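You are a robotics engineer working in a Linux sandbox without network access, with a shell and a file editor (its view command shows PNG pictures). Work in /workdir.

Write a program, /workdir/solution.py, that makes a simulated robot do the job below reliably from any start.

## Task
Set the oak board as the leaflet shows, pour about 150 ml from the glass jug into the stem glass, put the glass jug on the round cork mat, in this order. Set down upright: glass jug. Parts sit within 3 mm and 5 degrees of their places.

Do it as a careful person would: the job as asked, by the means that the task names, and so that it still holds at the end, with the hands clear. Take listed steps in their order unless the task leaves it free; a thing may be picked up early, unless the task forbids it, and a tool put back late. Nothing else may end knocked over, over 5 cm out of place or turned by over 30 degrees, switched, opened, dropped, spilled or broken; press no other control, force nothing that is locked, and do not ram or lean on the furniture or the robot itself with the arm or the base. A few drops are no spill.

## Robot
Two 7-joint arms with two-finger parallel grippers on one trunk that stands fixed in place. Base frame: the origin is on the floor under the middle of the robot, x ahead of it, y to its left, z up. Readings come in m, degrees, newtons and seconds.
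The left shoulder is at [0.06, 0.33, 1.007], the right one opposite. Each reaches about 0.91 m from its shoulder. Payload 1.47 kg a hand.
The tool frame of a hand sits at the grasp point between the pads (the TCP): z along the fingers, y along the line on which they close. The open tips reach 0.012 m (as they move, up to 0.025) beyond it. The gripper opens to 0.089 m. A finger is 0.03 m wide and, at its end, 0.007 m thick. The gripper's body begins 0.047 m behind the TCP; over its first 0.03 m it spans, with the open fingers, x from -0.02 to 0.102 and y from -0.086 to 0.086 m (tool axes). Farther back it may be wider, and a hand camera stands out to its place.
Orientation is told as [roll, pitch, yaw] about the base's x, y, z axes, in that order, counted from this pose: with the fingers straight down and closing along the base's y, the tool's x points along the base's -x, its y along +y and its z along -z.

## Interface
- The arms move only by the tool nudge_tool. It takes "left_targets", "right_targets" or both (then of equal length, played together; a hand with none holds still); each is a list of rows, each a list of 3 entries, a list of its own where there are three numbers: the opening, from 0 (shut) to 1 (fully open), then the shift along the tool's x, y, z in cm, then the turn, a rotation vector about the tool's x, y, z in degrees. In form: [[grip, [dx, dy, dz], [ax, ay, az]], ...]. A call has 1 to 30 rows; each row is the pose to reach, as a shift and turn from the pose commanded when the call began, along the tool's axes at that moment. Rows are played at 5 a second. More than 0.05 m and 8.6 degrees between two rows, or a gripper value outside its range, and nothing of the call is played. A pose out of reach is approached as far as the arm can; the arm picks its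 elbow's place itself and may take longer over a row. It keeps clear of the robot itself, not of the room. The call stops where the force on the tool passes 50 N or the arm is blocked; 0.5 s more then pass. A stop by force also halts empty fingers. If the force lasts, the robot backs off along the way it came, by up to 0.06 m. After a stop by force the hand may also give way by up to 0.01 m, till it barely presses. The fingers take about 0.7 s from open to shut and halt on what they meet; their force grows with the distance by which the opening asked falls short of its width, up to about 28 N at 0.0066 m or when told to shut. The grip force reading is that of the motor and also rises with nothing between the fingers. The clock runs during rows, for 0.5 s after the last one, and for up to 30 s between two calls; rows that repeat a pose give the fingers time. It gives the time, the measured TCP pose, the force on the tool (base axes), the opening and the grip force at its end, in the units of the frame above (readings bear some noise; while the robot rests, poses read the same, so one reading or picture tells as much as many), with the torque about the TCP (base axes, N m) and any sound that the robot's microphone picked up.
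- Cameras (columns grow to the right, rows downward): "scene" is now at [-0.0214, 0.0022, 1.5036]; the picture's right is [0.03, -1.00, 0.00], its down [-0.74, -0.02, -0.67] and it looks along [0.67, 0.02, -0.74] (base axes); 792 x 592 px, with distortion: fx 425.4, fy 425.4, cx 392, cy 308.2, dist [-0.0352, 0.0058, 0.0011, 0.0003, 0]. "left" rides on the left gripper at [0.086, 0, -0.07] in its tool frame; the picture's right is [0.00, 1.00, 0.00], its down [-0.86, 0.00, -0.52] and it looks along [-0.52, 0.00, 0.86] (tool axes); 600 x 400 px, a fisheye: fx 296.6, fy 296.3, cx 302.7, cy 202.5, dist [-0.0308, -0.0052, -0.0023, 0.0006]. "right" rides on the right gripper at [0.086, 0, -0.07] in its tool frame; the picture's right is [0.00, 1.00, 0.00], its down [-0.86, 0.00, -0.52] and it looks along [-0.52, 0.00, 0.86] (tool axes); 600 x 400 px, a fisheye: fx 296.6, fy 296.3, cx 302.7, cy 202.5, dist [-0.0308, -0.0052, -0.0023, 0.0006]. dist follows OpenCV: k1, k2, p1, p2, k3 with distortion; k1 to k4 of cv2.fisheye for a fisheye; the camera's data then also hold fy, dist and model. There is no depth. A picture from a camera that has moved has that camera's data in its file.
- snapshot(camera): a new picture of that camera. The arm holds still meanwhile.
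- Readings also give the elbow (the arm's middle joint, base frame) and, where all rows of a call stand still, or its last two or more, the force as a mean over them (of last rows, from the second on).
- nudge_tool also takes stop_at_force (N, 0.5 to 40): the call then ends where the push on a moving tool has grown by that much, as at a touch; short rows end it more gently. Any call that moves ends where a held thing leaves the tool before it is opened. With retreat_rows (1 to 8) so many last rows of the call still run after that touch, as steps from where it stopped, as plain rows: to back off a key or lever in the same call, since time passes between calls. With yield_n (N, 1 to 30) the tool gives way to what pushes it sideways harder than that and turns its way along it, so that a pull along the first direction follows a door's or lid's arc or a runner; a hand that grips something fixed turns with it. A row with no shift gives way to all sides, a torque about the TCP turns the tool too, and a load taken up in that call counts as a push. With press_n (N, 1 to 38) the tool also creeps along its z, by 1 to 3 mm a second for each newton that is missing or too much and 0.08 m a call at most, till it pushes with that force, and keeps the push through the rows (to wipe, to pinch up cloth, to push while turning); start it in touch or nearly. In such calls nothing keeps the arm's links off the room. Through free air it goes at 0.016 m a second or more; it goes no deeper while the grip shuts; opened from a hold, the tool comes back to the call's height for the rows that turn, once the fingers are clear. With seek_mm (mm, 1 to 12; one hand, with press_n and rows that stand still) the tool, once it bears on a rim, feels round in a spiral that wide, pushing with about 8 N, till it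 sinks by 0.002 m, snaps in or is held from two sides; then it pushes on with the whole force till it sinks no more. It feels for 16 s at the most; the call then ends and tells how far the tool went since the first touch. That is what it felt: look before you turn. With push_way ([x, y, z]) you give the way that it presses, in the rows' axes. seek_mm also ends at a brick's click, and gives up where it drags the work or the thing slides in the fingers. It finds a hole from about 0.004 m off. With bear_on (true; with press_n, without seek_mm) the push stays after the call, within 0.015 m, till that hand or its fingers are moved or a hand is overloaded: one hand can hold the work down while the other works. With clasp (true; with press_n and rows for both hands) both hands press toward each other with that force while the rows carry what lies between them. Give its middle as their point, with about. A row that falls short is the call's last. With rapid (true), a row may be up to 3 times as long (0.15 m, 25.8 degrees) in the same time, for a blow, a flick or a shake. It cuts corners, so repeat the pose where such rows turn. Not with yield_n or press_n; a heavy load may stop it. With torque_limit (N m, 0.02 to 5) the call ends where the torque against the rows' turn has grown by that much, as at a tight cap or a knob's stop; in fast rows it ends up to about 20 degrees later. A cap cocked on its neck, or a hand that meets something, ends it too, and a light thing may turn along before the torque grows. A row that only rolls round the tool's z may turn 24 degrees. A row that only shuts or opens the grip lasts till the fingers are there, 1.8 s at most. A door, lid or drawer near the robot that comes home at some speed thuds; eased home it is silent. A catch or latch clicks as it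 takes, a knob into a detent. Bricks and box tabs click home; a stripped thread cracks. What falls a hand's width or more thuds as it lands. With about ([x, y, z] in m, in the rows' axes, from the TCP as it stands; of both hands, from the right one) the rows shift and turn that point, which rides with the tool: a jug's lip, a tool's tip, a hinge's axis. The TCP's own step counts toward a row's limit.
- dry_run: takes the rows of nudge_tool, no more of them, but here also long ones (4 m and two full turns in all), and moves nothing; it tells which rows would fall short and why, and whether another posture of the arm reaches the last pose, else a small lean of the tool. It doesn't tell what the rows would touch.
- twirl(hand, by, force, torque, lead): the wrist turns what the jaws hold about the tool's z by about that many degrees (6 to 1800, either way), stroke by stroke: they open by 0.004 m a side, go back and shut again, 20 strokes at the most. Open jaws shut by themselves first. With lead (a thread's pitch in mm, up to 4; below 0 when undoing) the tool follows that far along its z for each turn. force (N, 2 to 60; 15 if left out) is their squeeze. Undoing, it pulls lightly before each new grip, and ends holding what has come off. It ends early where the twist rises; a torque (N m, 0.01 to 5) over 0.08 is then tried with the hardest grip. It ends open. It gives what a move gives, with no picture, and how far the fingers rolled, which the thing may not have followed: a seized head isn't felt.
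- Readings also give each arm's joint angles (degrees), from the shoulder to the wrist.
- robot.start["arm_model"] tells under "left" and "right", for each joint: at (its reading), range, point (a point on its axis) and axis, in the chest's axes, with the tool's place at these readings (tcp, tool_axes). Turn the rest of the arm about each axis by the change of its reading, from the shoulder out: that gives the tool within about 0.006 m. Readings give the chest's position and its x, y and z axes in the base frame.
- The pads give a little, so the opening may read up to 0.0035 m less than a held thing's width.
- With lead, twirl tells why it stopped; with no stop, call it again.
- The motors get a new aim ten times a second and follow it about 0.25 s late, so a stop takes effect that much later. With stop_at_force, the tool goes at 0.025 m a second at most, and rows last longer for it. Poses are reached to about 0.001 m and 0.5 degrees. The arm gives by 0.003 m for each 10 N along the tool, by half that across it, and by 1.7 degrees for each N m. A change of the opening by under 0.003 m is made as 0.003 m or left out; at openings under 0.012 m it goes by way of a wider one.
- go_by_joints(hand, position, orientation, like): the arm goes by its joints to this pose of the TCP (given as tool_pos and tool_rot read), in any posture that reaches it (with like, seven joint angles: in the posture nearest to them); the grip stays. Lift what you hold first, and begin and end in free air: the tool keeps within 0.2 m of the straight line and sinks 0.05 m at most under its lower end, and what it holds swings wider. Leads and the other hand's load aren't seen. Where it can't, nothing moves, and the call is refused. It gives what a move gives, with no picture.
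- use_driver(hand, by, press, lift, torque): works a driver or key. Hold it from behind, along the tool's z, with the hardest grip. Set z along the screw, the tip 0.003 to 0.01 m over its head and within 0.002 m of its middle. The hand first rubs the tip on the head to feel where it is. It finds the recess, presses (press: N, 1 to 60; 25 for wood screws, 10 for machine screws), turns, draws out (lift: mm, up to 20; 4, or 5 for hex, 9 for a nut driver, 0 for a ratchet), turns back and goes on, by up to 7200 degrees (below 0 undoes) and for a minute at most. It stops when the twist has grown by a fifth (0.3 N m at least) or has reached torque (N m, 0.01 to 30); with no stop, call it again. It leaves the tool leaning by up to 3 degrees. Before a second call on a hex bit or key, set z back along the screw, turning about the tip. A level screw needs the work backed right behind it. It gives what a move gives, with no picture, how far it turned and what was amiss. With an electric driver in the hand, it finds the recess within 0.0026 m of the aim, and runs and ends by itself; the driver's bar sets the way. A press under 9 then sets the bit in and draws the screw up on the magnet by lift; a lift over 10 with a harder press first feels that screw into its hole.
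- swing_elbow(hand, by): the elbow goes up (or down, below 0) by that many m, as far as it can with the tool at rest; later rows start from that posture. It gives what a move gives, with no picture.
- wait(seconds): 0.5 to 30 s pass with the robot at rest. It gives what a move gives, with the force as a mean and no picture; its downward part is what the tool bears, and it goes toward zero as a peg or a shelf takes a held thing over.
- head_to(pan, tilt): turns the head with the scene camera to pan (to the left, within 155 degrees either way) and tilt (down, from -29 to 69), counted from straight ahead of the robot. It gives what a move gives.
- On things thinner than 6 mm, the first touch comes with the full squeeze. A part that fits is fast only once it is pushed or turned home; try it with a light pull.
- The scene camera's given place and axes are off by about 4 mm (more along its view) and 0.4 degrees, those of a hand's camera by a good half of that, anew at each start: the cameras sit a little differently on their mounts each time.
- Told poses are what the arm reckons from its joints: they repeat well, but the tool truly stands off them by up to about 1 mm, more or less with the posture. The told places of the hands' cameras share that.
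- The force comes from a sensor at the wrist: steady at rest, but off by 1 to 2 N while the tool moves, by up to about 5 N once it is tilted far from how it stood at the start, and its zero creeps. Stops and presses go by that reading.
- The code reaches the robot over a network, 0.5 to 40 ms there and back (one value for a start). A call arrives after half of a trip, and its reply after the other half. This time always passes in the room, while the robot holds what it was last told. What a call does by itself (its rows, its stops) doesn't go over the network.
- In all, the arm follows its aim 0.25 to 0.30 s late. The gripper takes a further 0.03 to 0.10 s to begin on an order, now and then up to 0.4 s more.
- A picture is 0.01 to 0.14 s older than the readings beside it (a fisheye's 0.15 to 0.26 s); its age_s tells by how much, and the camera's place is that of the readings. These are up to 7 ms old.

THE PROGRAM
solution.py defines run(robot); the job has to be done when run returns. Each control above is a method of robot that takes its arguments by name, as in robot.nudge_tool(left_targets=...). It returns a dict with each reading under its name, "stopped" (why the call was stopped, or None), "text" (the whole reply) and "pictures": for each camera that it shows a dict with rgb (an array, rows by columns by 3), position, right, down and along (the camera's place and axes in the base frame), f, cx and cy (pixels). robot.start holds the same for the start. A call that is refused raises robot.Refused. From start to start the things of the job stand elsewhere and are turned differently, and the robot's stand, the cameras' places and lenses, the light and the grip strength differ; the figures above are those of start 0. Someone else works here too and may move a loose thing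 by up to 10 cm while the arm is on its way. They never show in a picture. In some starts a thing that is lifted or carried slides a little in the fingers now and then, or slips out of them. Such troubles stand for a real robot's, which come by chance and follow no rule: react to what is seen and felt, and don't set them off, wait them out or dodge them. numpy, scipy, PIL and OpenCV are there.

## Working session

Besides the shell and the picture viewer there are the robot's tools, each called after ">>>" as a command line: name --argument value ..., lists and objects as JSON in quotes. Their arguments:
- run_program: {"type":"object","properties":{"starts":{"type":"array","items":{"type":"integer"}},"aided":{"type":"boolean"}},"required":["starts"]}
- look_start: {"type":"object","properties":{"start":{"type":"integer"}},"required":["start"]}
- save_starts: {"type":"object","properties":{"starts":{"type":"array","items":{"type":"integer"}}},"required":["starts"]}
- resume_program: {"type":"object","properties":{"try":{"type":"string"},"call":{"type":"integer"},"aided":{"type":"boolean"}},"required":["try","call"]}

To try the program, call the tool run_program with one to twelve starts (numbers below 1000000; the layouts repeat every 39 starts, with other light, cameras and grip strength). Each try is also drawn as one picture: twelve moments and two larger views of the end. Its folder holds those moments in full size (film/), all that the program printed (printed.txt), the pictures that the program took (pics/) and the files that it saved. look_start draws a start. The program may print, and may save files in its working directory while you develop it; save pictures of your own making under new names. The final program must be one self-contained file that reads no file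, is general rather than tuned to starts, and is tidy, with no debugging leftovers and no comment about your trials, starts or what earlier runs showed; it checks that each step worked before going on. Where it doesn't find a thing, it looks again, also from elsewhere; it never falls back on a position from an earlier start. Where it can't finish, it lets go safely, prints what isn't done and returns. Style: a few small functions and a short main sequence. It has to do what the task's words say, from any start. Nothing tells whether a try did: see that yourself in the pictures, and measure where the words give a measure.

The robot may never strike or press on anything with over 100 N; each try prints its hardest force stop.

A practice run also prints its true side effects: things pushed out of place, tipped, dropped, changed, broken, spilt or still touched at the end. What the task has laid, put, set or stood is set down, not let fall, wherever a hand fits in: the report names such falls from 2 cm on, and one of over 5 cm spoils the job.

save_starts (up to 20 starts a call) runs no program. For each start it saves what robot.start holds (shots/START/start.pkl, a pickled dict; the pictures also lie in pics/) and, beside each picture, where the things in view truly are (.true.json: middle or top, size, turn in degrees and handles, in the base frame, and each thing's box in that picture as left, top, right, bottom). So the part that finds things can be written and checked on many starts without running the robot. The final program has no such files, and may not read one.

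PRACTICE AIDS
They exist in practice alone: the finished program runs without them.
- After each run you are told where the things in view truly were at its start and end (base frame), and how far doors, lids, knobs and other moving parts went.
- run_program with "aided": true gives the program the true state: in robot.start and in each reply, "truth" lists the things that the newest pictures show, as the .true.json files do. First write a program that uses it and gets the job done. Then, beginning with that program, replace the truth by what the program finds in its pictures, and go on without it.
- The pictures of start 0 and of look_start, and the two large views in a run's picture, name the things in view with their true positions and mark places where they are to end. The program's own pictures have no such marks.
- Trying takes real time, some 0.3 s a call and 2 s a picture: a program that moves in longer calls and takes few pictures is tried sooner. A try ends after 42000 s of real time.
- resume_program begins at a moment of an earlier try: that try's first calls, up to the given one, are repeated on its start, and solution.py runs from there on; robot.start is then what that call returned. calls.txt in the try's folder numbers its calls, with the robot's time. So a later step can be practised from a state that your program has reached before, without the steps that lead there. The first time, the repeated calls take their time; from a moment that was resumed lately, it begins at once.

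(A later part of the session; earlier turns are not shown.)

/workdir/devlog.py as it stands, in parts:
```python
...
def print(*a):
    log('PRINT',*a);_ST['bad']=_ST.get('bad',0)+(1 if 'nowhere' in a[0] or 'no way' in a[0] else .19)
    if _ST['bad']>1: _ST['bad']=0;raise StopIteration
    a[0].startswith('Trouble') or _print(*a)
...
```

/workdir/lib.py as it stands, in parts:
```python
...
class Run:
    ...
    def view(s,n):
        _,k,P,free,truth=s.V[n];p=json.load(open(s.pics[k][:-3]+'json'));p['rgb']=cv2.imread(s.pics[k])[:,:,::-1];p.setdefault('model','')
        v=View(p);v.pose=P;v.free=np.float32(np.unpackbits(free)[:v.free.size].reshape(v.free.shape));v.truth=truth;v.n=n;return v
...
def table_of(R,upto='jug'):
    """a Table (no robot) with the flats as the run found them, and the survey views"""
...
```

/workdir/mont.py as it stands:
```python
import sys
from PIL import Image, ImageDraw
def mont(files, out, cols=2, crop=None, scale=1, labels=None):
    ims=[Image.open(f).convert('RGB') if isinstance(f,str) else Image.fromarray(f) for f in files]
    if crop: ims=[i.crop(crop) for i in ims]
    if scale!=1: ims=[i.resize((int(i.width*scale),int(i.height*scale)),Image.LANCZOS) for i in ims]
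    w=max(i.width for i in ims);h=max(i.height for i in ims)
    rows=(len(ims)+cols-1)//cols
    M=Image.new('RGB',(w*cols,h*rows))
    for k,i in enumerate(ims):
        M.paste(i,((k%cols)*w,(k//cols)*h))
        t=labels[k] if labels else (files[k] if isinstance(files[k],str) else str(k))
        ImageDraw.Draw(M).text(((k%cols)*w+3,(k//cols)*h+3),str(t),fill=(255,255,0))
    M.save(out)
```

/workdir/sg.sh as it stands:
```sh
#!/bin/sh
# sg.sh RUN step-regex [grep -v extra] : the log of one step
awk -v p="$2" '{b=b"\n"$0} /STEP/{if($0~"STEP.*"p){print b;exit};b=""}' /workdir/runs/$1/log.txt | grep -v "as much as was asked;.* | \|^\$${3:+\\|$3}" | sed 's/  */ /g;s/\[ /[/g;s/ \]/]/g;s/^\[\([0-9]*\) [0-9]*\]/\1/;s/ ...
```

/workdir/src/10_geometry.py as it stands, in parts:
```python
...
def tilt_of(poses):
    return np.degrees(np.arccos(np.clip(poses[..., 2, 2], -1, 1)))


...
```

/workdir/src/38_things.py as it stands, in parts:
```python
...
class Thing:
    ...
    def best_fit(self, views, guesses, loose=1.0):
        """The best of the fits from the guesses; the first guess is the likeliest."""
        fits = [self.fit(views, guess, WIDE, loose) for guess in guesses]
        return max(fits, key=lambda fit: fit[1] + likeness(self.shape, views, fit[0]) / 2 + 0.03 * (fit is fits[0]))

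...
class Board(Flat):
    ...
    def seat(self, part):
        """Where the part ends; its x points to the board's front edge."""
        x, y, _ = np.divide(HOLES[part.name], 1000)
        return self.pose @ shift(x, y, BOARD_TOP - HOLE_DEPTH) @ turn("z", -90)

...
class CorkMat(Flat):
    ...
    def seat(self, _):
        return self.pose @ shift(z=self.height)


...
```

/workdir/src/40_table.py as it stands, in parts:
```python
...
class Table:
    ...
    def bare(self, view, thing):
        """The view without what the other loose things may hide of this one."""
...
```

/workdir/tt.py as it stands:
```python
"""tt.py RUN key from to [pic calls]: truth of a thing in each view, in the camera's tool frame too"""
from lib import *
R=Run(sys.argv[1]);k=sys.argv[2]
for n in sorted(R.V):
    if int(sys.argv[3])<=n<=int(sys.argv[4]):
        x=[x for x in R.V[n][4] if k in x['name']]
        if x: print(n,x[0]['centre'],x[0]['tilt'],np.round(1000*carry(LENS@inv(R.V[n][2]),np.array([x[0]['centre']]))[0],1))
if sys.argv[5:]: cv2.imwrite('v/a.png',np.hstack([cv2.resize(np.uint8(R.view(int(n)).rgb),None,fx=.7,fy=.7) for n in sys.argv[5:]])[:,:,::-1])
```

View /workdir/runs/045_start245/film.png

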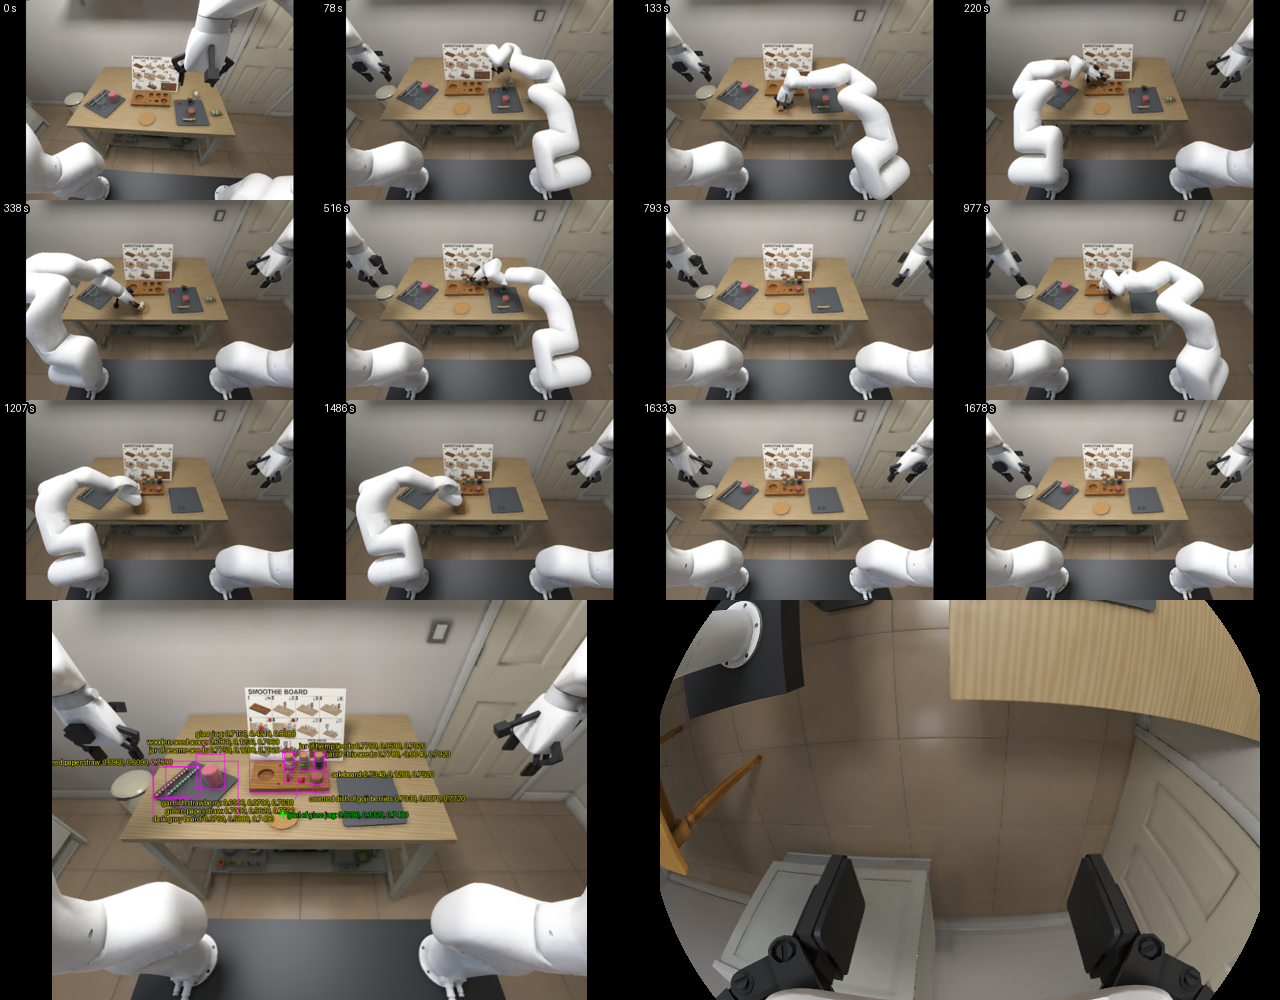

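```bash
cd /workdir
f(){ echo "== $1 $2"; a=$(grep "plan $2" runs/045_start$1/log.txt | sed -n "${4:-1}p" | sed 's/^\[\([0-9]*\) .*/\1/'); awk -v a=$a '{n=substr($1,2)+0} n>=a && n<a+175' runs/045_start$1/log.txt | grep "plan\|anchor\|DIP\|closed" | sed 's/  */ /g;s/slide.*//;s/^\[\([0-9]*\) [0-9]*\]/\1/' | awk '/DIP/{d++; if(d>4)next} {print substr($0,1,110)}'; python3 tt.py 045_start$1 "$3" $((a+9)) $((a+30)); }; f 238 hemp hemp; f 245 sesame sesame 2; f 257 goji goji
```

```text
== 238 hemp
100 plan hemp jar cost 1.22 right 0.04 pitch 75 camup 0.3 z 0.078 [-15. -2. -1. 126. 2. 41. -5.] 0.6s
112 closed 39.3 F 27.6
125 anchor 3 [ 0.5 -0.1 0.9] [-0. -0. -0.] 0.74
132 DIP False [0.1 0.1 1.4] 
136 DIP False [ 0.3 -0.2 1.3] 
140 DIP False [-0.3 -0.3 1.4] 
144 DIP False [0.7 0.2 1.3] 
230 plan hemp jar cost 1.22 right 0.04 pitch 75 camup -0.3 z 0.078 [ -5. 46. -5. 50. 0. 99. -11.] 0.6s
242 closed 39.3 F 27.7
255 anchor 3 [0.1 0.4 1.2] [ 0. 0.1 -0. ] 0.79
112 [0.567, -0.471, 0.791] 0 [-6.6  1.4 38.4]
119 [0.701, -0.079, 0.886] 0 [-11.    0.8  53.1]
122 [0.702, -0.08, 0.851] 1 [-11.1   1.4  52.9]
125 [0.701, -0.079, 0.816] 0 [-11.6   0.4  53.1]
== 245 sesame
85 plan sesame jar cost 1.36 left 0.04 pitch 45 camup -0.7 z 0.074 [ 55. 5. -1. 148. 85. -35. -40.] 0.3s
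97 closed 39.1 F 27.7
113 anchor 3 [ 0.9 -0.3 0.3] [ 0. -0.1 -0.1] 0.86
120 DIP False [0.5 0.6 1.8] 
124 DIP False [0.1 0.2 1.4] 
128 DIP False [-0.1 -0.4 1.7] 
132 DIP False [0. 0.3 1.7] 
220 plan sesame jar cost 1.72 left 0.04 pitch 60 camup -0.5 z 0.065 [ 10. 14. 19. 168. 10. -63. -5.] 0.2s
233 closed 39.6 F 27.8
247 anchor 3 [ 0.9 -0.5 0.3] [-0. -0.1 -0.1] 0.87
97 [0.53, 0.134, 0.768] 90 [15.3 -2.3 32.8]
107 [0.776, 0.119, 0.901] 4 [13.6 -2.  34.5]
110 [0.776, 0.119, 0.865] 4 [14.2 -1.6 34.9]
113 [0.775, 0.119, 0.831] 4 [13.5 -2.6 34.5]
== 257 goji
226 plan goji dish cost 1.23 right 0.054 pitch 60 camup 0.5 z 0.050 [ -8. 4. 13. 128. -2. 27. 2.] 0.4s
238 closed 53.6 F 27.4
251 anchor 3 [-1.6 -2.3 -0.3] [-0.1 -0.1 0.1] 0.77
258 DIP False [ 0.6 -0.2 0.8] 
262 DIP False [-0. -0.4 0.6] 
266 DIP False [-0.1 0.4 0.4] 
270 DIP False [ 0.2 -0.3 0.7] 
356 plan goji dish cost 1.23 right 0.054 pitch 60 camup -0.5 z 0.050 [ 13. 46. -2. 57. -13. 103. -29.] 0.5s
368 closed 53.2 F 27.5
381 anchor 3 [-1.5 -1.8 -0.1] [ 0. -0. 0.] 0.77
238 [0.627, -0.281, 0.77] 0 [-8.4 -2.  34. ]
245 [0.658, -0.125, 0.88] 8 [-9.3 -1.3 33.3]
248 [0.658, -0.126, 0.845] 8 [-8.7 -1.  34.2]
251 [0.658, -0.124, 0.81] 8 [-8.4 -1.8 34. ]
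```

```bash
cd /workdir && W=140 ./sg.sh 045_start261 "put red" "squeeze" | awk '/DIP/{d++} /ENTER/{d=0} (d<3 || /ENTER/)' | head -75
```

```text
610 follow red straw + 0.69 0.61 err [0.2 0.2 -1.] tilt 90.3/90
610 find red straw + 0.69 0.61 err [0.2 0.2 -1.] tilt 90.3/90
610 plan red straw cost 3.03 left 0.008 pitch 60 camup -0.5 z 0.186 [-48. 45. 1. 79. 38. 104. -143.]
617 follow red straw + 0.43 0.53 err [0.1 -0.8 -1.] tilt 89.7/90
623 closed 7.0 F 1.5
638 anchor 3 [-2. -1.1 -0.7] [-0. 0. -0.1] 0.66
643 anchor 1 [-0.2 -0.3 -1.4] [-0. 0. -0.] 0.68
645 watch [0.6 2.5 1.] 1.1deg sh 0.55 err [0.2 0.6 0.3] tilt 1.1/180 side 0.6 0.31
649 watch [0.9 1.1 1.1] 0.9deg sh 0.50 err [-0.2 0.8 0.3] tilt 0.6/180 
653 watch [0.5 0.1 0.] 0.3deg sh 0.51 err [0.1 0.9 0.7] tilt 0.6/179 
659 watch [0.5 0.4 2.8] 0.1deg sh 0.51 err [0.8 1.1 0.4] tilt 0.6/179 SLID [-2. -1. -2.] 
659 DIP False [1.2 0.3 0.] slide 2.8
665 watch [1.1 0.2 1.4] 0.4deg sh 0.54 err [-0.1 1.3 1.1] tilt 0.9/179 SLID [-3. 0. -2.] 
665 DIP False [0.9 -0. 0.7] slide 1.4
671 watch [0.7 0.8 1.5] 0.4deg sh 0.53 err [0.1 1.4 0.5] tilt 1.2/180 SLID [-4. 0. -4.] 
749 ENTER False
771 watch [-2.2 3.4 1.6] 1.2deg sh 0.65 err [-0.3 -0.3 -0.6] tilt 91.2/89 SLID [-19. -0. -30.] side 0.8 0.38
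776 steer off [0.2 -0.5 -0.5] [0.47, -0.28, 0.69]
790 letgo tilts [89, 90, 90, 90, 90, 90]
800 follow red straw + 0.64 0.54 err [0.5 0.7 -1.9] tilt 90.2/90
800 find red straw + 0.65 0.54 err [0.5 0.6 -1.9] tilt 89.9/90
800 T: no way to take the red straw
810 follow red straw + 0.68 0.53 err [0.2 0.4 -1.1] tilt 90.1/90
810 find red straw + 0.68 0.53 err [0.3 0.4 -1.1] tilt 90.1/90
810 plan red straw cost 3.79 left 0.008 pitch 60 camup -0.5 z 0.186 [6. 33. 28. 131. 75. -68. -25.]
817 follow red straw + 0.43 0.54 err [0.4 0.3 -1.1] tilt 89.9/90
838 closed 7.0 F 1.6
853 anchor 3 [-1.7 -1.1 -0.9] [-0. 0. -0.1] 0.68
858 anchor 1 [-0.9 -0.2 -1.3] [-0. 0. 0.] 0.71
860 watch [2.3 1.2 1.3] 1.4deg sh 0.51 err [-0.6 0.2 0.5] tilt 1.5/180 side 0.7 0.30
864 watch [2.8 1.6 1.9] 1.8deg sh 0.49 err [-0. 0.1 0.8] tilt 1.5/180 
868 watch [0.6 0.2 -0.3] 0.3deg sh 0.52 err [0.5 0.4 -0.2] tilt 0.7/179 
874 watch [-0.3 -0. 3.2] 0.5deg sh 0.51 err [-0.4 1.3 0.7] tilt 0.1/178 SLID [-3. -0. -3.] 
874 DIP False [-0.7 -0.8 0.4] slide 3.2
880 watch [0.7 0.4 2.6] 0.3deg sh 0.55 err [0.7 1.7 0.4] tilt 0.4/179 SLID [-4. -1. -5.] 
880 DIP False [0.4 0.8 0.2] slide 2.6
886 watch [0.6 -0.1 3.5] 0.3deg sh 0.55 err [0.9 1. 0.5] tilt 0.4/179 SLID [-5. -0. -8.] 
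964 ENTER False
986 watch [-1.9 3.9 -0.] 1.7deg sh 0.63 err [-0.2 0.2 -0.8] tilt 90.5/89 SLID [-22. 0. -37.] side 0.9 0.41
991 steer off [0.1 -0.4 0.1] [0.49, -0.15, 0.77]
1005 letgo tilts [90, 90, 90, 90, 90, 90]
1015 follow red straw + 0.73 0.60 err [0.4 0.2 -1.5] tilt 89.9/90
1015 find red straw + 0.73 0.60 err [0.3 0.2 -1.5] tilt 90.0/90
1015 plan red straw cost 3.99 left 0.008 pitch 60 camup -0.5 z 0.186 [17. 8. 5. 138. -97. 49. 140.]
1022 follow red straw + 0.42 0.53 err [0.6 0.5 -1.5] tilt 90.0/90
1038 closed 7.0 F 0.6
1053 anchor 3 [-2. -0.7 -0.7] [-0. 0. -0.1] 0.65
1058 anchor 1 [-0.4 -0.7 -1.4] [-0.1 0. -0.] 0.71
1060 watch [1. 0.3 1.8] 1.2deg sh 0.50 err [-0.4 0.8 1.1] tilt 1.2/180 side 0.7 0.30
1064 watch [2.9 0.3 1.6] 1.8deg sh 0.49 err [0.9 0. 0.] tilt 2.0/179 
1068 watch [0.2 -0.6 0.1] 0.3deg sh 0.53 err [0.4 0.8 0.5] tilt 0.2/178 
1074 watch [0.4 1.3 2.4] 0.6deg sh 0.50 err [1.1 0.2 0.2] tilt 0.5/178 SLID [-2. 1. -2.] 
1074 DIP False [0.8 0.4 -0.2] slide 2.4
1080 watch [-0.4 -0.5 2.4] 0.5deg sh 0.54 err [0.5 0.9 0.4] tilt 0.3/178 SLID [-3. 1. -4.] 
1080 DIP False [-0.7 -0.3 -0.] slide 2.4
1086 watch [1. 0.1 2.4] 0.3deg sh 0.52 err [0.8 0.6 0.4] tilt 0.0/178 SLID [-5. 1. -6.] 
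1164 ENTER False
1186 watch ADOPT [-2.6 2.7 1.9] 2.6deg sh 0.65 err [0.2 0.2 -0.5] tilt 92.2/88 SLID [-20. 1. -32.] side 0.8 0.38
1207 watch [-0.1 -0.1 -0.2] 0.3deg sh 0.64 err [-0.3 -0.9 -0.2] tilt 89.5/91 SLID [-20. 1. -31.] side 0.8 0.37
1212 steer off [0.7 -0.3 -0.4] [0.37, -0.18, 0.35]
1226 letgo tilts [91, 90, 90, 90, 90, 90]
1236 follow red straw + 0.71 0.56 err [0.1 0.1 -1.6] tilt 89.8/90
1236 find red straw + 0.71 0.55 err [0.1 0.1 -1.6] tilt 89.8/90
1236 plan red straw cost 4.48 left 0.008 pitch 60 camup -0.5 z 0.186 [28. 18. 0. 124. -79. 60. 136.]
1243 follow red straw + 0.41 0.50 err [0.6 0.9 -1.6] tilt 89.8/90
1264 closed 7.0 F 0.9
1279 anchor 3 [-2.5 -0.8 -0.8] [0. 0. -0.] 0.65
1284 anchor 1 [-0.6 -0.5 -1.5] [-0.1 0. 0.] 0.70
1286 watch [1. 2.3 1.9] 1.3deg sh 0.52 err [-0.7 0.4 0.5] tilt 1.4/180 side 0.6 0.30
1290 watch [1.9 2.8 1.9] 1.6deg sh 0.51 err [0.4 1.6 0.2] tilt 1.7/180 
1294 watch [0.1 -0.1 -0.1] 0.0deg sh 0.52 err [-0.3 0.9 0.3] tilt 0.5/178 
1300 watch [-0. -0.8 2.5] 0.5deg sh 0.51 err [0.2 1.5 0.5] tilt 0.1/178 SLID [-2. -0. -2.] 
1300 DIP False [0.5 -0.5 0.1] slide 2.5
1306 watch [1.2 0.8 1.2] 0.6deg sh 0.54 err [1.1 1.8 0.] tilt 0.5/179 SLID [-3. -0. -3.] 
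1306 DIP False [1.9 1.1 0.7] slide 1.2
```

```bash
cd /workdir && for d in runs/04[345]_*; do echo "${d##*start}: $(awk '/plan (red|green) straw/{printf("| %s %s p%s z%s ",substr($4,1,1),substr($8,1,1),$11,$15);on=1} on&&/watch.*side/{printf("s%s,%s ",$(NF-1),$NF)} on&&/DIP/{d++} on&&/ENTER/{printf("%d%s ",d,($4=="True"?"":"F"));d=0}' $d/log.txt | cut -c1-170)"; done; python3 show.py 045_start261 653 665 x3
```

```text
158: | r l p50 z0.183 s0.9,0.31 2 | g l p50 z0.108 s1.0,0.23 1 s1.0,0.27 s1.0,0.27 s0.7,0.20 
161: | r l p60 z0.186 s0.9,0.25 1 | g l p50 z0.108 s1.0,0.23 2 s0.5,0.21 s0.7,0.21 
163: | r l p50 z0.182 s0.9,0.25 1 | g l p20 z0.098 s1.0,0.23 1 s1.0,0.27 s0.9,0.27 s0.9,0.28 s0.7,0.21 
168: | r l p20 z0.098 s1.0,0.24 1 | g l p20 z0.098 s0.9,0.30 2 s0.7,0.27 s0.9,0.21 s1.0,0.27 s0.8,0.27 s1.0,0.21 s0.9,0.15 s0.9,0.15 s0.9,0.20 s0.9,0.20 s1.0,0.27 s1.0,0.27 s1
172: 
177: | r l p40 z0.105 s0.9,0.30 s0.9,0.30 s0.9,0.30 s0.9,0.30 1 | r l p30 z0.101 | r l p30 z0.101 | r l p30 z0.101 | g l p60 z0.111 s1.0,0.23 1 | r l p10 z0.074 | r l p10 z0.1
187: | r l p20 z0.098 s1.0,0.30 1 | g l p30 z0.101 s1.0,0.23 1 s1.0,0.27 s0.9,0.21 s1.0,0.27 s1.0,0.27 s0.9,0.27 s0.9,0.25 s0.9,0.36 s1.0,0.27 s1.0,0.25 s0.9,0.35 s0.7,0.36 s0
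188: | r l p30 z0.101 s1.0,0.23 1 | g l p30 z0.121 s1.0,0.31 1 s0.7,0.27 s0.8,0.27 s0.7,0.20 
196: 
198: | r l p40 z0.178 s0.9,0.32 s1.0,0.32 1 | g l p20 z0.078 s1.0,0.23 2 s1.0,0.21 
203: | r l p60 z0.186 s0.7,0.31 1 | g l p50 z0.108 s1.0,0.24 1 s1.0,0.37 
205: | r r p30 z0.118 s0.8,0.29 1 
207: | r l p60 z0.186 s0.8,0.31 1 | g l p50 z0.108 s1.0,0.23 1 s1.0,0.27 s1.0,0.27 s1.0,0.27 s1.0,0.27 
213: | r l p60 z0.186 s0.9,0.25 1 | g l p60 z0.111 s1.0,0.24 1 s0.5,0.21 
216: | r l p50 z0.182 s1.0,0.31 1 | g l p20 z0.098 s0.8,0.18 1 s0.9,0.27 s0.9,0.25 
217: | r l p60 z0.186 s0.7,0.31 1 | g l p20 z0.098 s0.9,0.24 1 s0.9,0.28 s0.9,0.28 s0.9,0.28 s0.9,0.28 s1.0,0.28 s1.0,0.28 s0.9,0.28 s1.0,0.28 
221: | r l p50 z0.183 s0.9,0.31 24F s0.9,0.34 | r l p60 z0.186 s0.8,0.30 4 | g l p20 z0.098 s1.0,0.23 1 s0.7,0.20 
226: | r l p20 z0.168 s0.8,0.30 3 | g l p20 z0.098 s1.0,0.24 1 s1.0,0.27 
230: | r l p60 z0.186 s0.9,0.31 2 | g l p60 z0.111 s1.0,0.23 1 s1.0,0.28 
233: | r l p60 z0.186 s0.8,0.31 1 | g l p50 z0.088 s1.0,0.31 1 s0.7,0.28 
238: | r l p60 z0.186 s0.8,0.31 1 | g l p50 z0.108 s1.0,0.23 1 
240: | r l p60 z0.186 s0.7,0.30 1 | g l p50 z0.108 s1.0,0.30 1 
243: | r l p60 z0.186 s0.9,0.31 s0.8,0.31 1 | g l p60 z0.111 s1.0,0.23 1 
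245: 
247: | r l p60 z0.186 s0.7,0.31 1 | g l p20 z0.098 s1.0,0.23 1 
249: 
251: | r l p60 z0.186 s0.7,0.31 2 | g l p60 z0.111 s1.0,0.24 1 
253: | r l p60 z0.186 s0.9,0.33 1 | g l p50 z0.108 s1.0,0.24 0F s0.8,0.28 | g l p30 z0.176 | g l p40 z0.178 s0.9,0.25 1 
257: | r l p60 z0.186 s0.7,0.31 1 | g l p20 z0.098 s1.0,0.24 4 
261: | r l p60 z0.186 s0.6,0.31 16F s0.8,0.38 | r l p60 z0.186 s0.7,0.30 16F s0.9,0.41 | r l p60 z0.186 s0.7,0.30 16F s0.8,0.38 s0.8,0.37 | r l p60 z0.186 s0.6,0.30 16F s0.9,0
263: | r l p30 z0.118 s0.9,0.30 2 | g l p30 z0.101 s1.0,0.23 1 
270: | r l p50 z0.108 s0.9,0.21 1 | g l p60 z0.111 s1.0,0.31 1 
```

View /workdir/v/a.png

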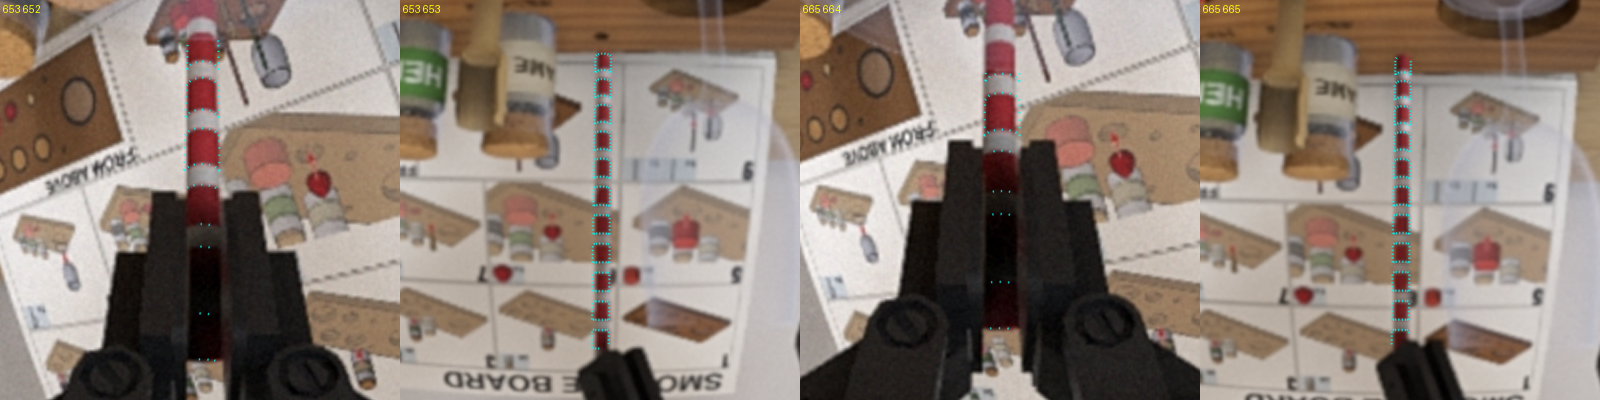

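```bash
cd /workdir && cat lib.py | head -60; cat wz.py
```

```text
import glob,pickle,sys,os,time
for _f in sorted(glob.glob('/workdir/src/*.py')): exec(compile(open(_f).read(),_f,'exec'))
from mont import mont
np.set_printoptions(precision=3,suppress=True,linewidth=200)
def overlay(view,items,scale=2,crop=None,gamma=1):
    im=cv2.resize(np.clip(view.rgb,0,255),None,fx=scale,fy=scale,interpolation=cv2.INTER_CUBIC)
    im=(255*(np.clip(im,0,255)/255.)**gamma).astype(np.uint8);allp=[]
    for shape,T in items:
        pts,px,n,c=trace(view,shape,inv(view.pose)@T)
        for p,m in zip((px+0.5)*scale-0.5,n):
            cv2.line(im,tuple((p*16).astype(int)),tuple(((p+m*2.5)*16).astype(int)),(0,255,255),1,cv2.LINE_AA,4)
        allp.append(px)
    if crop:
        c=np.concatenate(allp);c=((c.min(0)+c.max(0))/2*scale).astype(int) if len(c) else np.array([300,200])*scale
        im=np.pad(im,((crop,crop),(crop,crop),(0,0)));im=im[c[1]:c[1]+2*crop,c[0]:c[0]+2*crop]
    return im
def thaw(d):
    v=View.__new__(View);v.__dict__.update(d);v.rgb=np.float32(v.rgb);v.free=np.float32(v.free);v.soft=np.log(cv2.GaussianBlur(v.rgb,(0,0),1.2)+20);return v
def survey(s):
    D,T=pickle.load(open(sorted(glob.glob(f'/workdir/runs/*_start{s}/survey.pkl'))[-1],'rb'))
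    return [thaw(d) for d in D],T
import json
class Run:
    def __init__(s,pat):
        s.dir=sorted(glob.glob(f'/workdir/runs/{pat}'))[-1];L=pickle.load(open(s.dir+'/log.pkl','rb'));s.fits=L['fits'];s.L=L
        s.V={v[0]:v for v in L['views'] if v and v[1]>=0}
        s.pics=[f for f in sorted(glob.glob(s.dir+'/pics/*.png'),key=lambda f:int(f.split('/')[-1].split('_')[0])) if '/000_' not in f[len(s.dir):]]
    def view(s,n):
        _,k,P,free,truth=s.V[n];p=json.load(open(s.pics[k][:-3]+'json'));p['rgb']=cv2.imread(s.pics[k])[:,:,::-1];p.setdefault('model','')
        v=View(p);v.pose=P;v.free=np.float32(np.unpackbits(free)[:v.free.size].reshape(v.free.shape));v.truth=truth;v.n=n;return v
    def sets(s,name):
        return [(n,nm,P,[s.view(v[0]) for v in vs]) for n,nm,P,vs in s.fits if name in nm]
def plot(x,ys,lo=None,hi=None,size=(380,180)):
    im=np.full((size[1],size[0],3),255,np.uint8);ys=np.array(ys);lo=ys.min() if lo is None else lo;hi=ys.max() if hi is None else hi
    X=lambda v:(np.asarray(v)-np.min(x))/np.ptp(x)*(size[0]-1);Y=lambda v:(hi-np.asarray(v))/(hi-lo)*(size[1]-1)
    cv2.line(im,(int(X(0)),0),(int(X(0)),size[1]),(200,200,200));cv2.line(im,(0,int(Y(0))),(size[0],int(Y(0))),(200,200,200));cv2.rectangle(im,(0,0),(size[0]-1,size[1]-1),(0,0,0))
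    for y,c in zip(ys,[(0,0,255),(255,0,0),(0,160,0),(200,0,200),(0,0,0)]): cv2.polylines(im,[np.int32(np.c_[X(x),Y(y)])],False,c,1,cv2.LINE_AA)
    cv2.putText(im,'%.2f..%.2f'%(lo,hi),(size[0]-100,12),0,.4,(0,0,0));return im
S8=(41,47,55,70,50,71,40,100)
def tr(v,key): return [x for x in v.truth if key in x['name']][0]
def table_of(R,upto='jug'):
    """a Table (no robot) with the flats as the run found them, and the survey views"""
    t=Table.__new__(Table);A=Arm
    class N:
        def __init__(s,r,side): s.side=side;s.held=None;s.outward=1 if side=='left' else -1
    globals()['Arm']=N;Table.__init__(t,None);globals()['Arm']=A
    for th in t.flats+[t.leaflet]:
        f=[f for f in R.fits if f[1]==th.name]
        if f: th.pose=f[0][2]
    V=[R.view(n) for n in sorted(R.V)[:7]];t.board.pose=t.board.fit(V[1:],t.board.pose,WIDE)[0]
    return t,V
def raw_poses(R):
    """camera poses before any anchoring"""
    J={}
    for n,v in R.V.items():
        p=json.load(open(R.pics[v[1]][:-3]+'json'));J[n]=(R.pics[v[1]].split('_')[-1],pose(Rotation.from_matrix(np.column_stack([p['right'],p['down'],p['along']])).as_rotvec(),p['position']))
    out={}
    for cam in ('left.png','right.png'):
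        ns=[n for n in J if J[n][0]==cam];A=np.array([J[n][1] for n in ns]);B=np.array([R.V[n][2] for n in ns])
        f=lambda x:pose(place=x[6:])@A@pose(x[3:6],x[:3])
"""wz.py RUN call...: the two watch views, zoomed on the hole"""
from lib import *
R=Run(sys.argv[1]);t,_=table_of(R);ims=[]
for n in map(int,sys.argv[2:]):
    w=[w for w in R.L['watch'] if w[0]==n][0];th=[p for p in t.loose if p.name==w[1]][0]
    bo=[f for f in R.fits if f[1]=='board' and f[0]<n and len(f[3])==1][-2][2]
    for k,P,fr,hole in w[5]:
        v=R.view(k);v.pose=P;v.hole=hole;v.free[:]=1;s=7;im=overlay(v,[(th.shape,w[4]),(t.board.shape,bo)],s);c=np.int32((v.project(hole[0]+(0,0,.005))+.5)*s)
        ims.append(np.pad(im,((170,170),(170,170),(0,0)))[max(c[1],0):max(c[1],0)+340,max(c[0],0):max(c[0],0)+340])
n=int(sys.argv[2]);w=[w for w in R.L['watch'] if w[0]==n][0]
top=np.hstack([np.uint8(np.clip(R.view(k[0]).rgb,0,255)) for k in w[5]]);b=np.hstack(ims);top=cv2.resize(top,(b.shape[1],int(400*b.shape[1]/1200)))
cv2.imwrite('v/a.png',np.vstack([top,b])[:,:,::-1])
```

```bash
cd /workdir && python3 wz.py 045_start261 653 659
```

```text
(no output)
```

View /workdir/v/a.png

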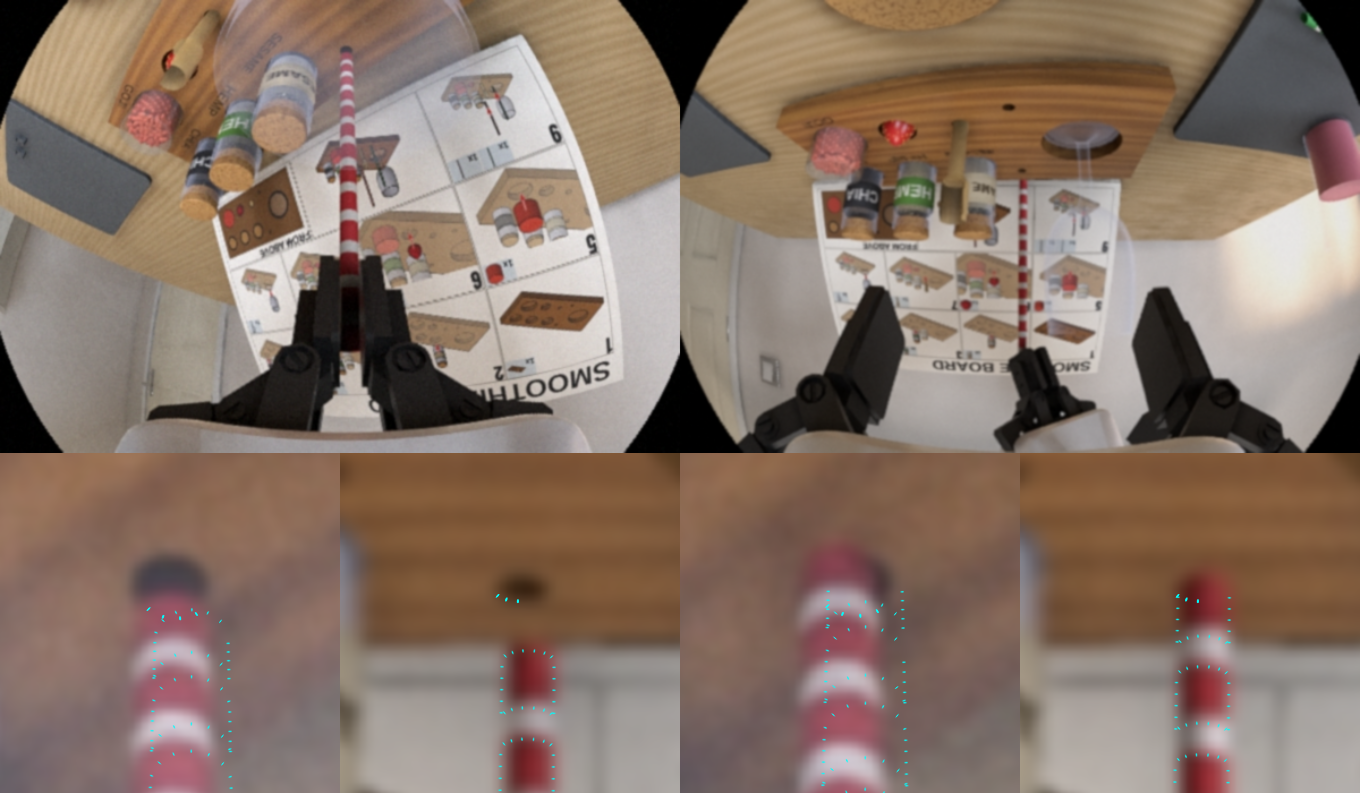

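```bash
cd /workdir && cat > w2.py <<'E'
"""refit logged watch views with the glass unmasked"""
import os;os.environ['OMP_NUM_THREADS']='1'
from lib import *
KEY={'red straw':'red paper','green straw':'green paper','scoop':'scoop'}
def one(d):
    R=Run(d.split('/')[-1]);t,_=table_of(R);out=[]
    for p in t.parts[:7]: p.pose=t.board.seat(p)
    W=[w for w in R.L.get('watch',[]) if w[1]=='red straw' and tilt_of(w[4])<20]
    for w in W[1:4]+W[20:22]:
        th=t.parts[7];V=[]
        for k,P,fr,hole in w[5]:
            v=R.view(k);v.pose=P;v.hole=hole;V.append(v)
        g=t.glass.pose;t.glass.pose=None
        seen,sh=th.best_fit([t.bare(v,th) for v in V],[w[3]]);t.glass.pose=g
        out.append('%s %.2f'%(np.round(1000*(seen-w[4])[:3,3],1),sh))
    return d[-3:]+' '+' '.join(out)
from multiprocessing import Pool
for l in Pool(2).imap(one,sorted(glob.glob('runs/045_*'))+['runs/044_start221','runs/044_start226']): print(l)
E
python3 w2.py
```

```text
238 [-0.5 -0.2  0.1] 0.56 [-0.9  0.1  0.1] 0.58 [-1.4 -0.2  0.1] 0.58
240 [ 0.   0.1 -0. ] 0.46 [-1.  -0.8  0. ] 0.45 [-2.1 -2.7 -0.1] 0.46
243 [-0.5  0.  -0. ] 0.61 [-1.6 -0.2  0.1] 0.62 [-1.5 -0.1  0.1] 0.59
245 
247 [-0.7 -0.6  0. ] 0.57 [-0.5  0.2 -0. ] 0.59 [-0.3 -0.2 -0. ] 0.57
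249 
251 [ 1.1 -0.5  0.1] 0.53 [ 1.3 -2.   0. ] 0.49 [ 2.  -1.3  0.2] 0.45
253 [ 0.1 -0.2 -0. ] 0.53 [ 0.  -0.2  0.1] 0.53 [ 0.1  0.  -0. ] 0.50
257 [-1.4  0.9 -0.1] 0.52 [-1.   0.3 -0. ] 0.53 [-1.3  0.2 -0. ] 0.54
261 [-2.4 -0.3  0.1] 0.50 [-2.8 -0.6 -0.1] 0.50 [-3.1 -0.8  0.2] 0.49 [-2.8  0.  -0.2] 0.49 [-3.4 -0.2 -0.1] 0.47
263 [ 0.5  0.4 -0.1] 0.56 [ 0.7  0.6 -0.1] 0.57 [ 0.1  0.1 -0.1] 0.57
270 [0.8 0.5 0.2] 0.59 [ 0.2 -0.   0.1] 0.63 [ 0.3 -0.1  0.2] 0.59
221 [-2.  -2.4  0.1] 0.46 [-2.3 -2.2  0.2] 0.47 [-1.4 -1.5  0. ] 0.46 [-2.3 -1.6  0.4] 0.45 [-2.8 -1.8  0.4] 0.46
226 [0. 0. 0.] 0.51 [0. 0. 0.] 0.54 [-0.4  0.1  0. ] 0.52
```

```bash
cd /workdir && W=140 ./sg.sh 045_start249 "face scoop" "squeeze" | awk '/DIP/{d++} /ENTER/{d=0} (d<3 || /ENTER/)' | head -70
```

```text
393 follow scoop + 0.76 0.75 err [-0.1 0.2 1.1] tilt 94.1/94
393 find scoop + 0.76 0.76 err [-0.1 0.2 1.1] tilt 94.1/94
393 plan scoop cost 1.88 right 0.012 pitch 45 camup -0.7 z 0.045 [-7. -8. -19. 146. 42. 73. -141.]
400 follow scoop + 0.56 0.79 err [-0.1 0.4 1.1] tilt 94.1/94
406 closed 12.0 F 27.8
420 anchor 3 [0.5 0.1 -0.1] [-0.4 -0.1 0.] 0.81
425 anchor 1 [0.7 1.1 0.1] [0.1 0. 0.] 0.76
427 watch [-2.6 -2.7 -0.3] 3.1deg sh 0.76 err [-1.5 -0.7 -0.] tilt 3.2/0 side 0.8 0.20
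431 watch [-1.6 -0.8 0.9] 2.6deg sh 0.71 err [-0.7 1.3 0.9] tilt 2.9/1 
435 watch [-0.5 -1.8 -0.9] 2.2deg sh 0.79 err [-1. 0.5 0.1] tilt 2.6/2 
439 DIP False [0.2 0.1 -0.3] slide 0.0
443 DIP False [0.1 0. -0.4] slide 0.0
499 ENTER False
522 watch [2. -0.4 -0.3] 3.2deg sh 0.63 err [0.7 -0.2 -0.5] tilt 89.5/88 side 0.7 0.22
528 steer off [0. -0.3 30.1] [-0.05, 0.8, 0.02]
545 follow scoop + 0.82 0.78 err [0.3 -0.5 -0.6] tilt 86.6/86
545 find scoop + 0.82 0.78 err [0.3 -0.5 -0.6] tilt 86.7/86
545 plan scoop cost 1.48 right 0.012 pitch 65 camup -0.4 z 0.052 [-27. 19. 0. 123. 51. 84. -147.]
551 follow scoop + 0.57 0.76 err [0.3 -0.3 -0.6] tilt 86.7/86
557 closed 12.0 F 27.9
571 anchor 3 [0.7 0.7 -0.3] [-0.2 -0.1 0.] 0.67
576 anchor 1 [0.3 0.7 0.] [0. 0. -0.] 0.83
578 watch [-1.1 -0.3 1.] 0.5deg sh 0.73 err [0.1 1. 0.9] tilt 0.6/1 side 0.9 0.26
582 watch [-3.1 -0.9 -0.9] 1.9deg sh 0.67 err [-0.7 -0.4 -1.1] tilt 2.4/2 
586 watch [2.3 0.9 1.8] 1.7deg sh 0.71 err [0.6 1. 0.3] tilt 1.7/1 
590 DIP False [0.3 0.3 -0.2] slide 0.0
594 DIP False [0.6 0.1 -0.9] slide 0.0
604 ENTER +
609 steer off [-0.4 0.4 30.7] [0.17, 0.13, 0.65]
622 anchor 1 [0.5 1.1 0.3] [0. 0. 0.] 0.82
625 anchor 1 [0.4 0.8 -0.5] [-0. -0.1 -0.1] 0.52
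628 anchor 1 [0.2 1. -0.2] [0. -0. -0.] 0.70
628 follow scoop + -0.10 0.59 err [-1.3 0.8 -0.3] tilt 0.6/0
628 SEATS scoop [0.6 0.8 -0.2] [0.6 -0.5 118.5] err [-0.6 1.2 -0.1] tilt 0.0/0
628 GUIDE 118.5 cost 0.6 left
634 follow scoop + 0.31 0.62 err [-0.8 0.5 -0.3] tilt 0.6/0
640 closed 20.0 F 27.6
652 anchor 1 [0.8 1.1 0.1] [0. 0. 0.] 0.82
655 anchor 1 [0.5 0.9 0.3] [-0. -0. 0.1] 0.71
659 anchor 1 [0.6 0.8 -0.4] [-0. -0. 0.] 0.52
659 follow scoop False -0.20 0.42 err [-1.8 0.5 -0.3] tilt 0.6/1
659 find scoop False -0.20 0.42 err [-1.8 0.5 -0.3] tilt 0.6/1
671 find scoop + 0.55 0.50 err [45.1 316.4 -38.2] tilt 84.4/1
682 follow scoop False 0.30 0.30 err [45.1 316.4 -38.2] tilt 84.4/1
682 find scoop False 0.30 0.30 err [45.1 316.4 -38.2] tilt 84.4/1
694 find scoop False 0.50 0.36 err [45.1 316.4 -38.2] tilt 84.4/1
706 find scoop + 0.55 0.49 err [33.9 302.5 -36.4] tilt 86.2/1
717 follow scoop False 0.31 0.34 err [33.9 302.5 -36.4] tilt 86.2/1
717 find scoop False 0.31 0.34 err [33.9 302.5 -36.4] tilt 86.2/1
729 find scoop False 0.51 0.40 err [33.9 302.5 -36.4] tilt 86.2/1
741 find scoop + 0.55 0.51 err [34.9 303.5 -36.5] tilt 84.8/1
741 T: the scoop does not show in close views
753 follow scoop False 0.28 0.40 err [34.9 303.5 -36.5] tilt 84.8/1
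753 find scoop False 0.28 0.40 err [34.9 303.5 -36.5] tilt 84.8/1
765 find scoop False 0.50 0.42 err [34.9 303.5 -36.5] tilt 84.8/1
777 find scoop False 0.50 0.45 err [34.9 303.5 -36.5] tilt 84.8/1
789 find scoop False 0.50 0.38 err [34.9 303.5 -36.5] tilt 84.8/1
801 find scoop False 0.28 0.46 err [34.9 303.5 -36.5] tilt 84.8/1
801 T: the scoop is nowhere to be seen
801 STEP face scoop False
```

```bash
cd /workdir; cat runs/04[345]_*/log.txt | grep "follow scoop" | awk '$0~/tilt [0-9]\.[0-9]\/[0-9] /' | sed 's/.*share //' | cut -c1-4 | sort | awk '{printf("%s ",$1)}' | cut -c1-400; python3 show.py 045_start249 659:scoop 671:scoop x2.5
```

```text
0.00 0.00 0.00 0.00 0.00 0.00 0.00 0.00 0.39 0.40 0.40 0.40 0.41 0.42 0.45 0.46 0.46 0.48 0.51 0.53 0.54 0.54 0.55 0.56 0.56 0.56 0.56 0.57 0.57 0.57 0.57 0.58 0.58 0.58 0.58 0.58 0.58 0.58 0.58 0.59 0.59 0.59 0.59 0.60 0.60 0.61 0.61 0.61 0.61 0.61 0.62 0.62 0.62 0.62 0.62 0.62 0.62 0.62 0.62 0.62 0.63 0.63 0.64 0.64 0.64 0.64 0.64 0.65 0.65 0.65 0.65 0.65 0.65 0.65 0.65 0.65 0.65 0.66 0.66 0.67 
```

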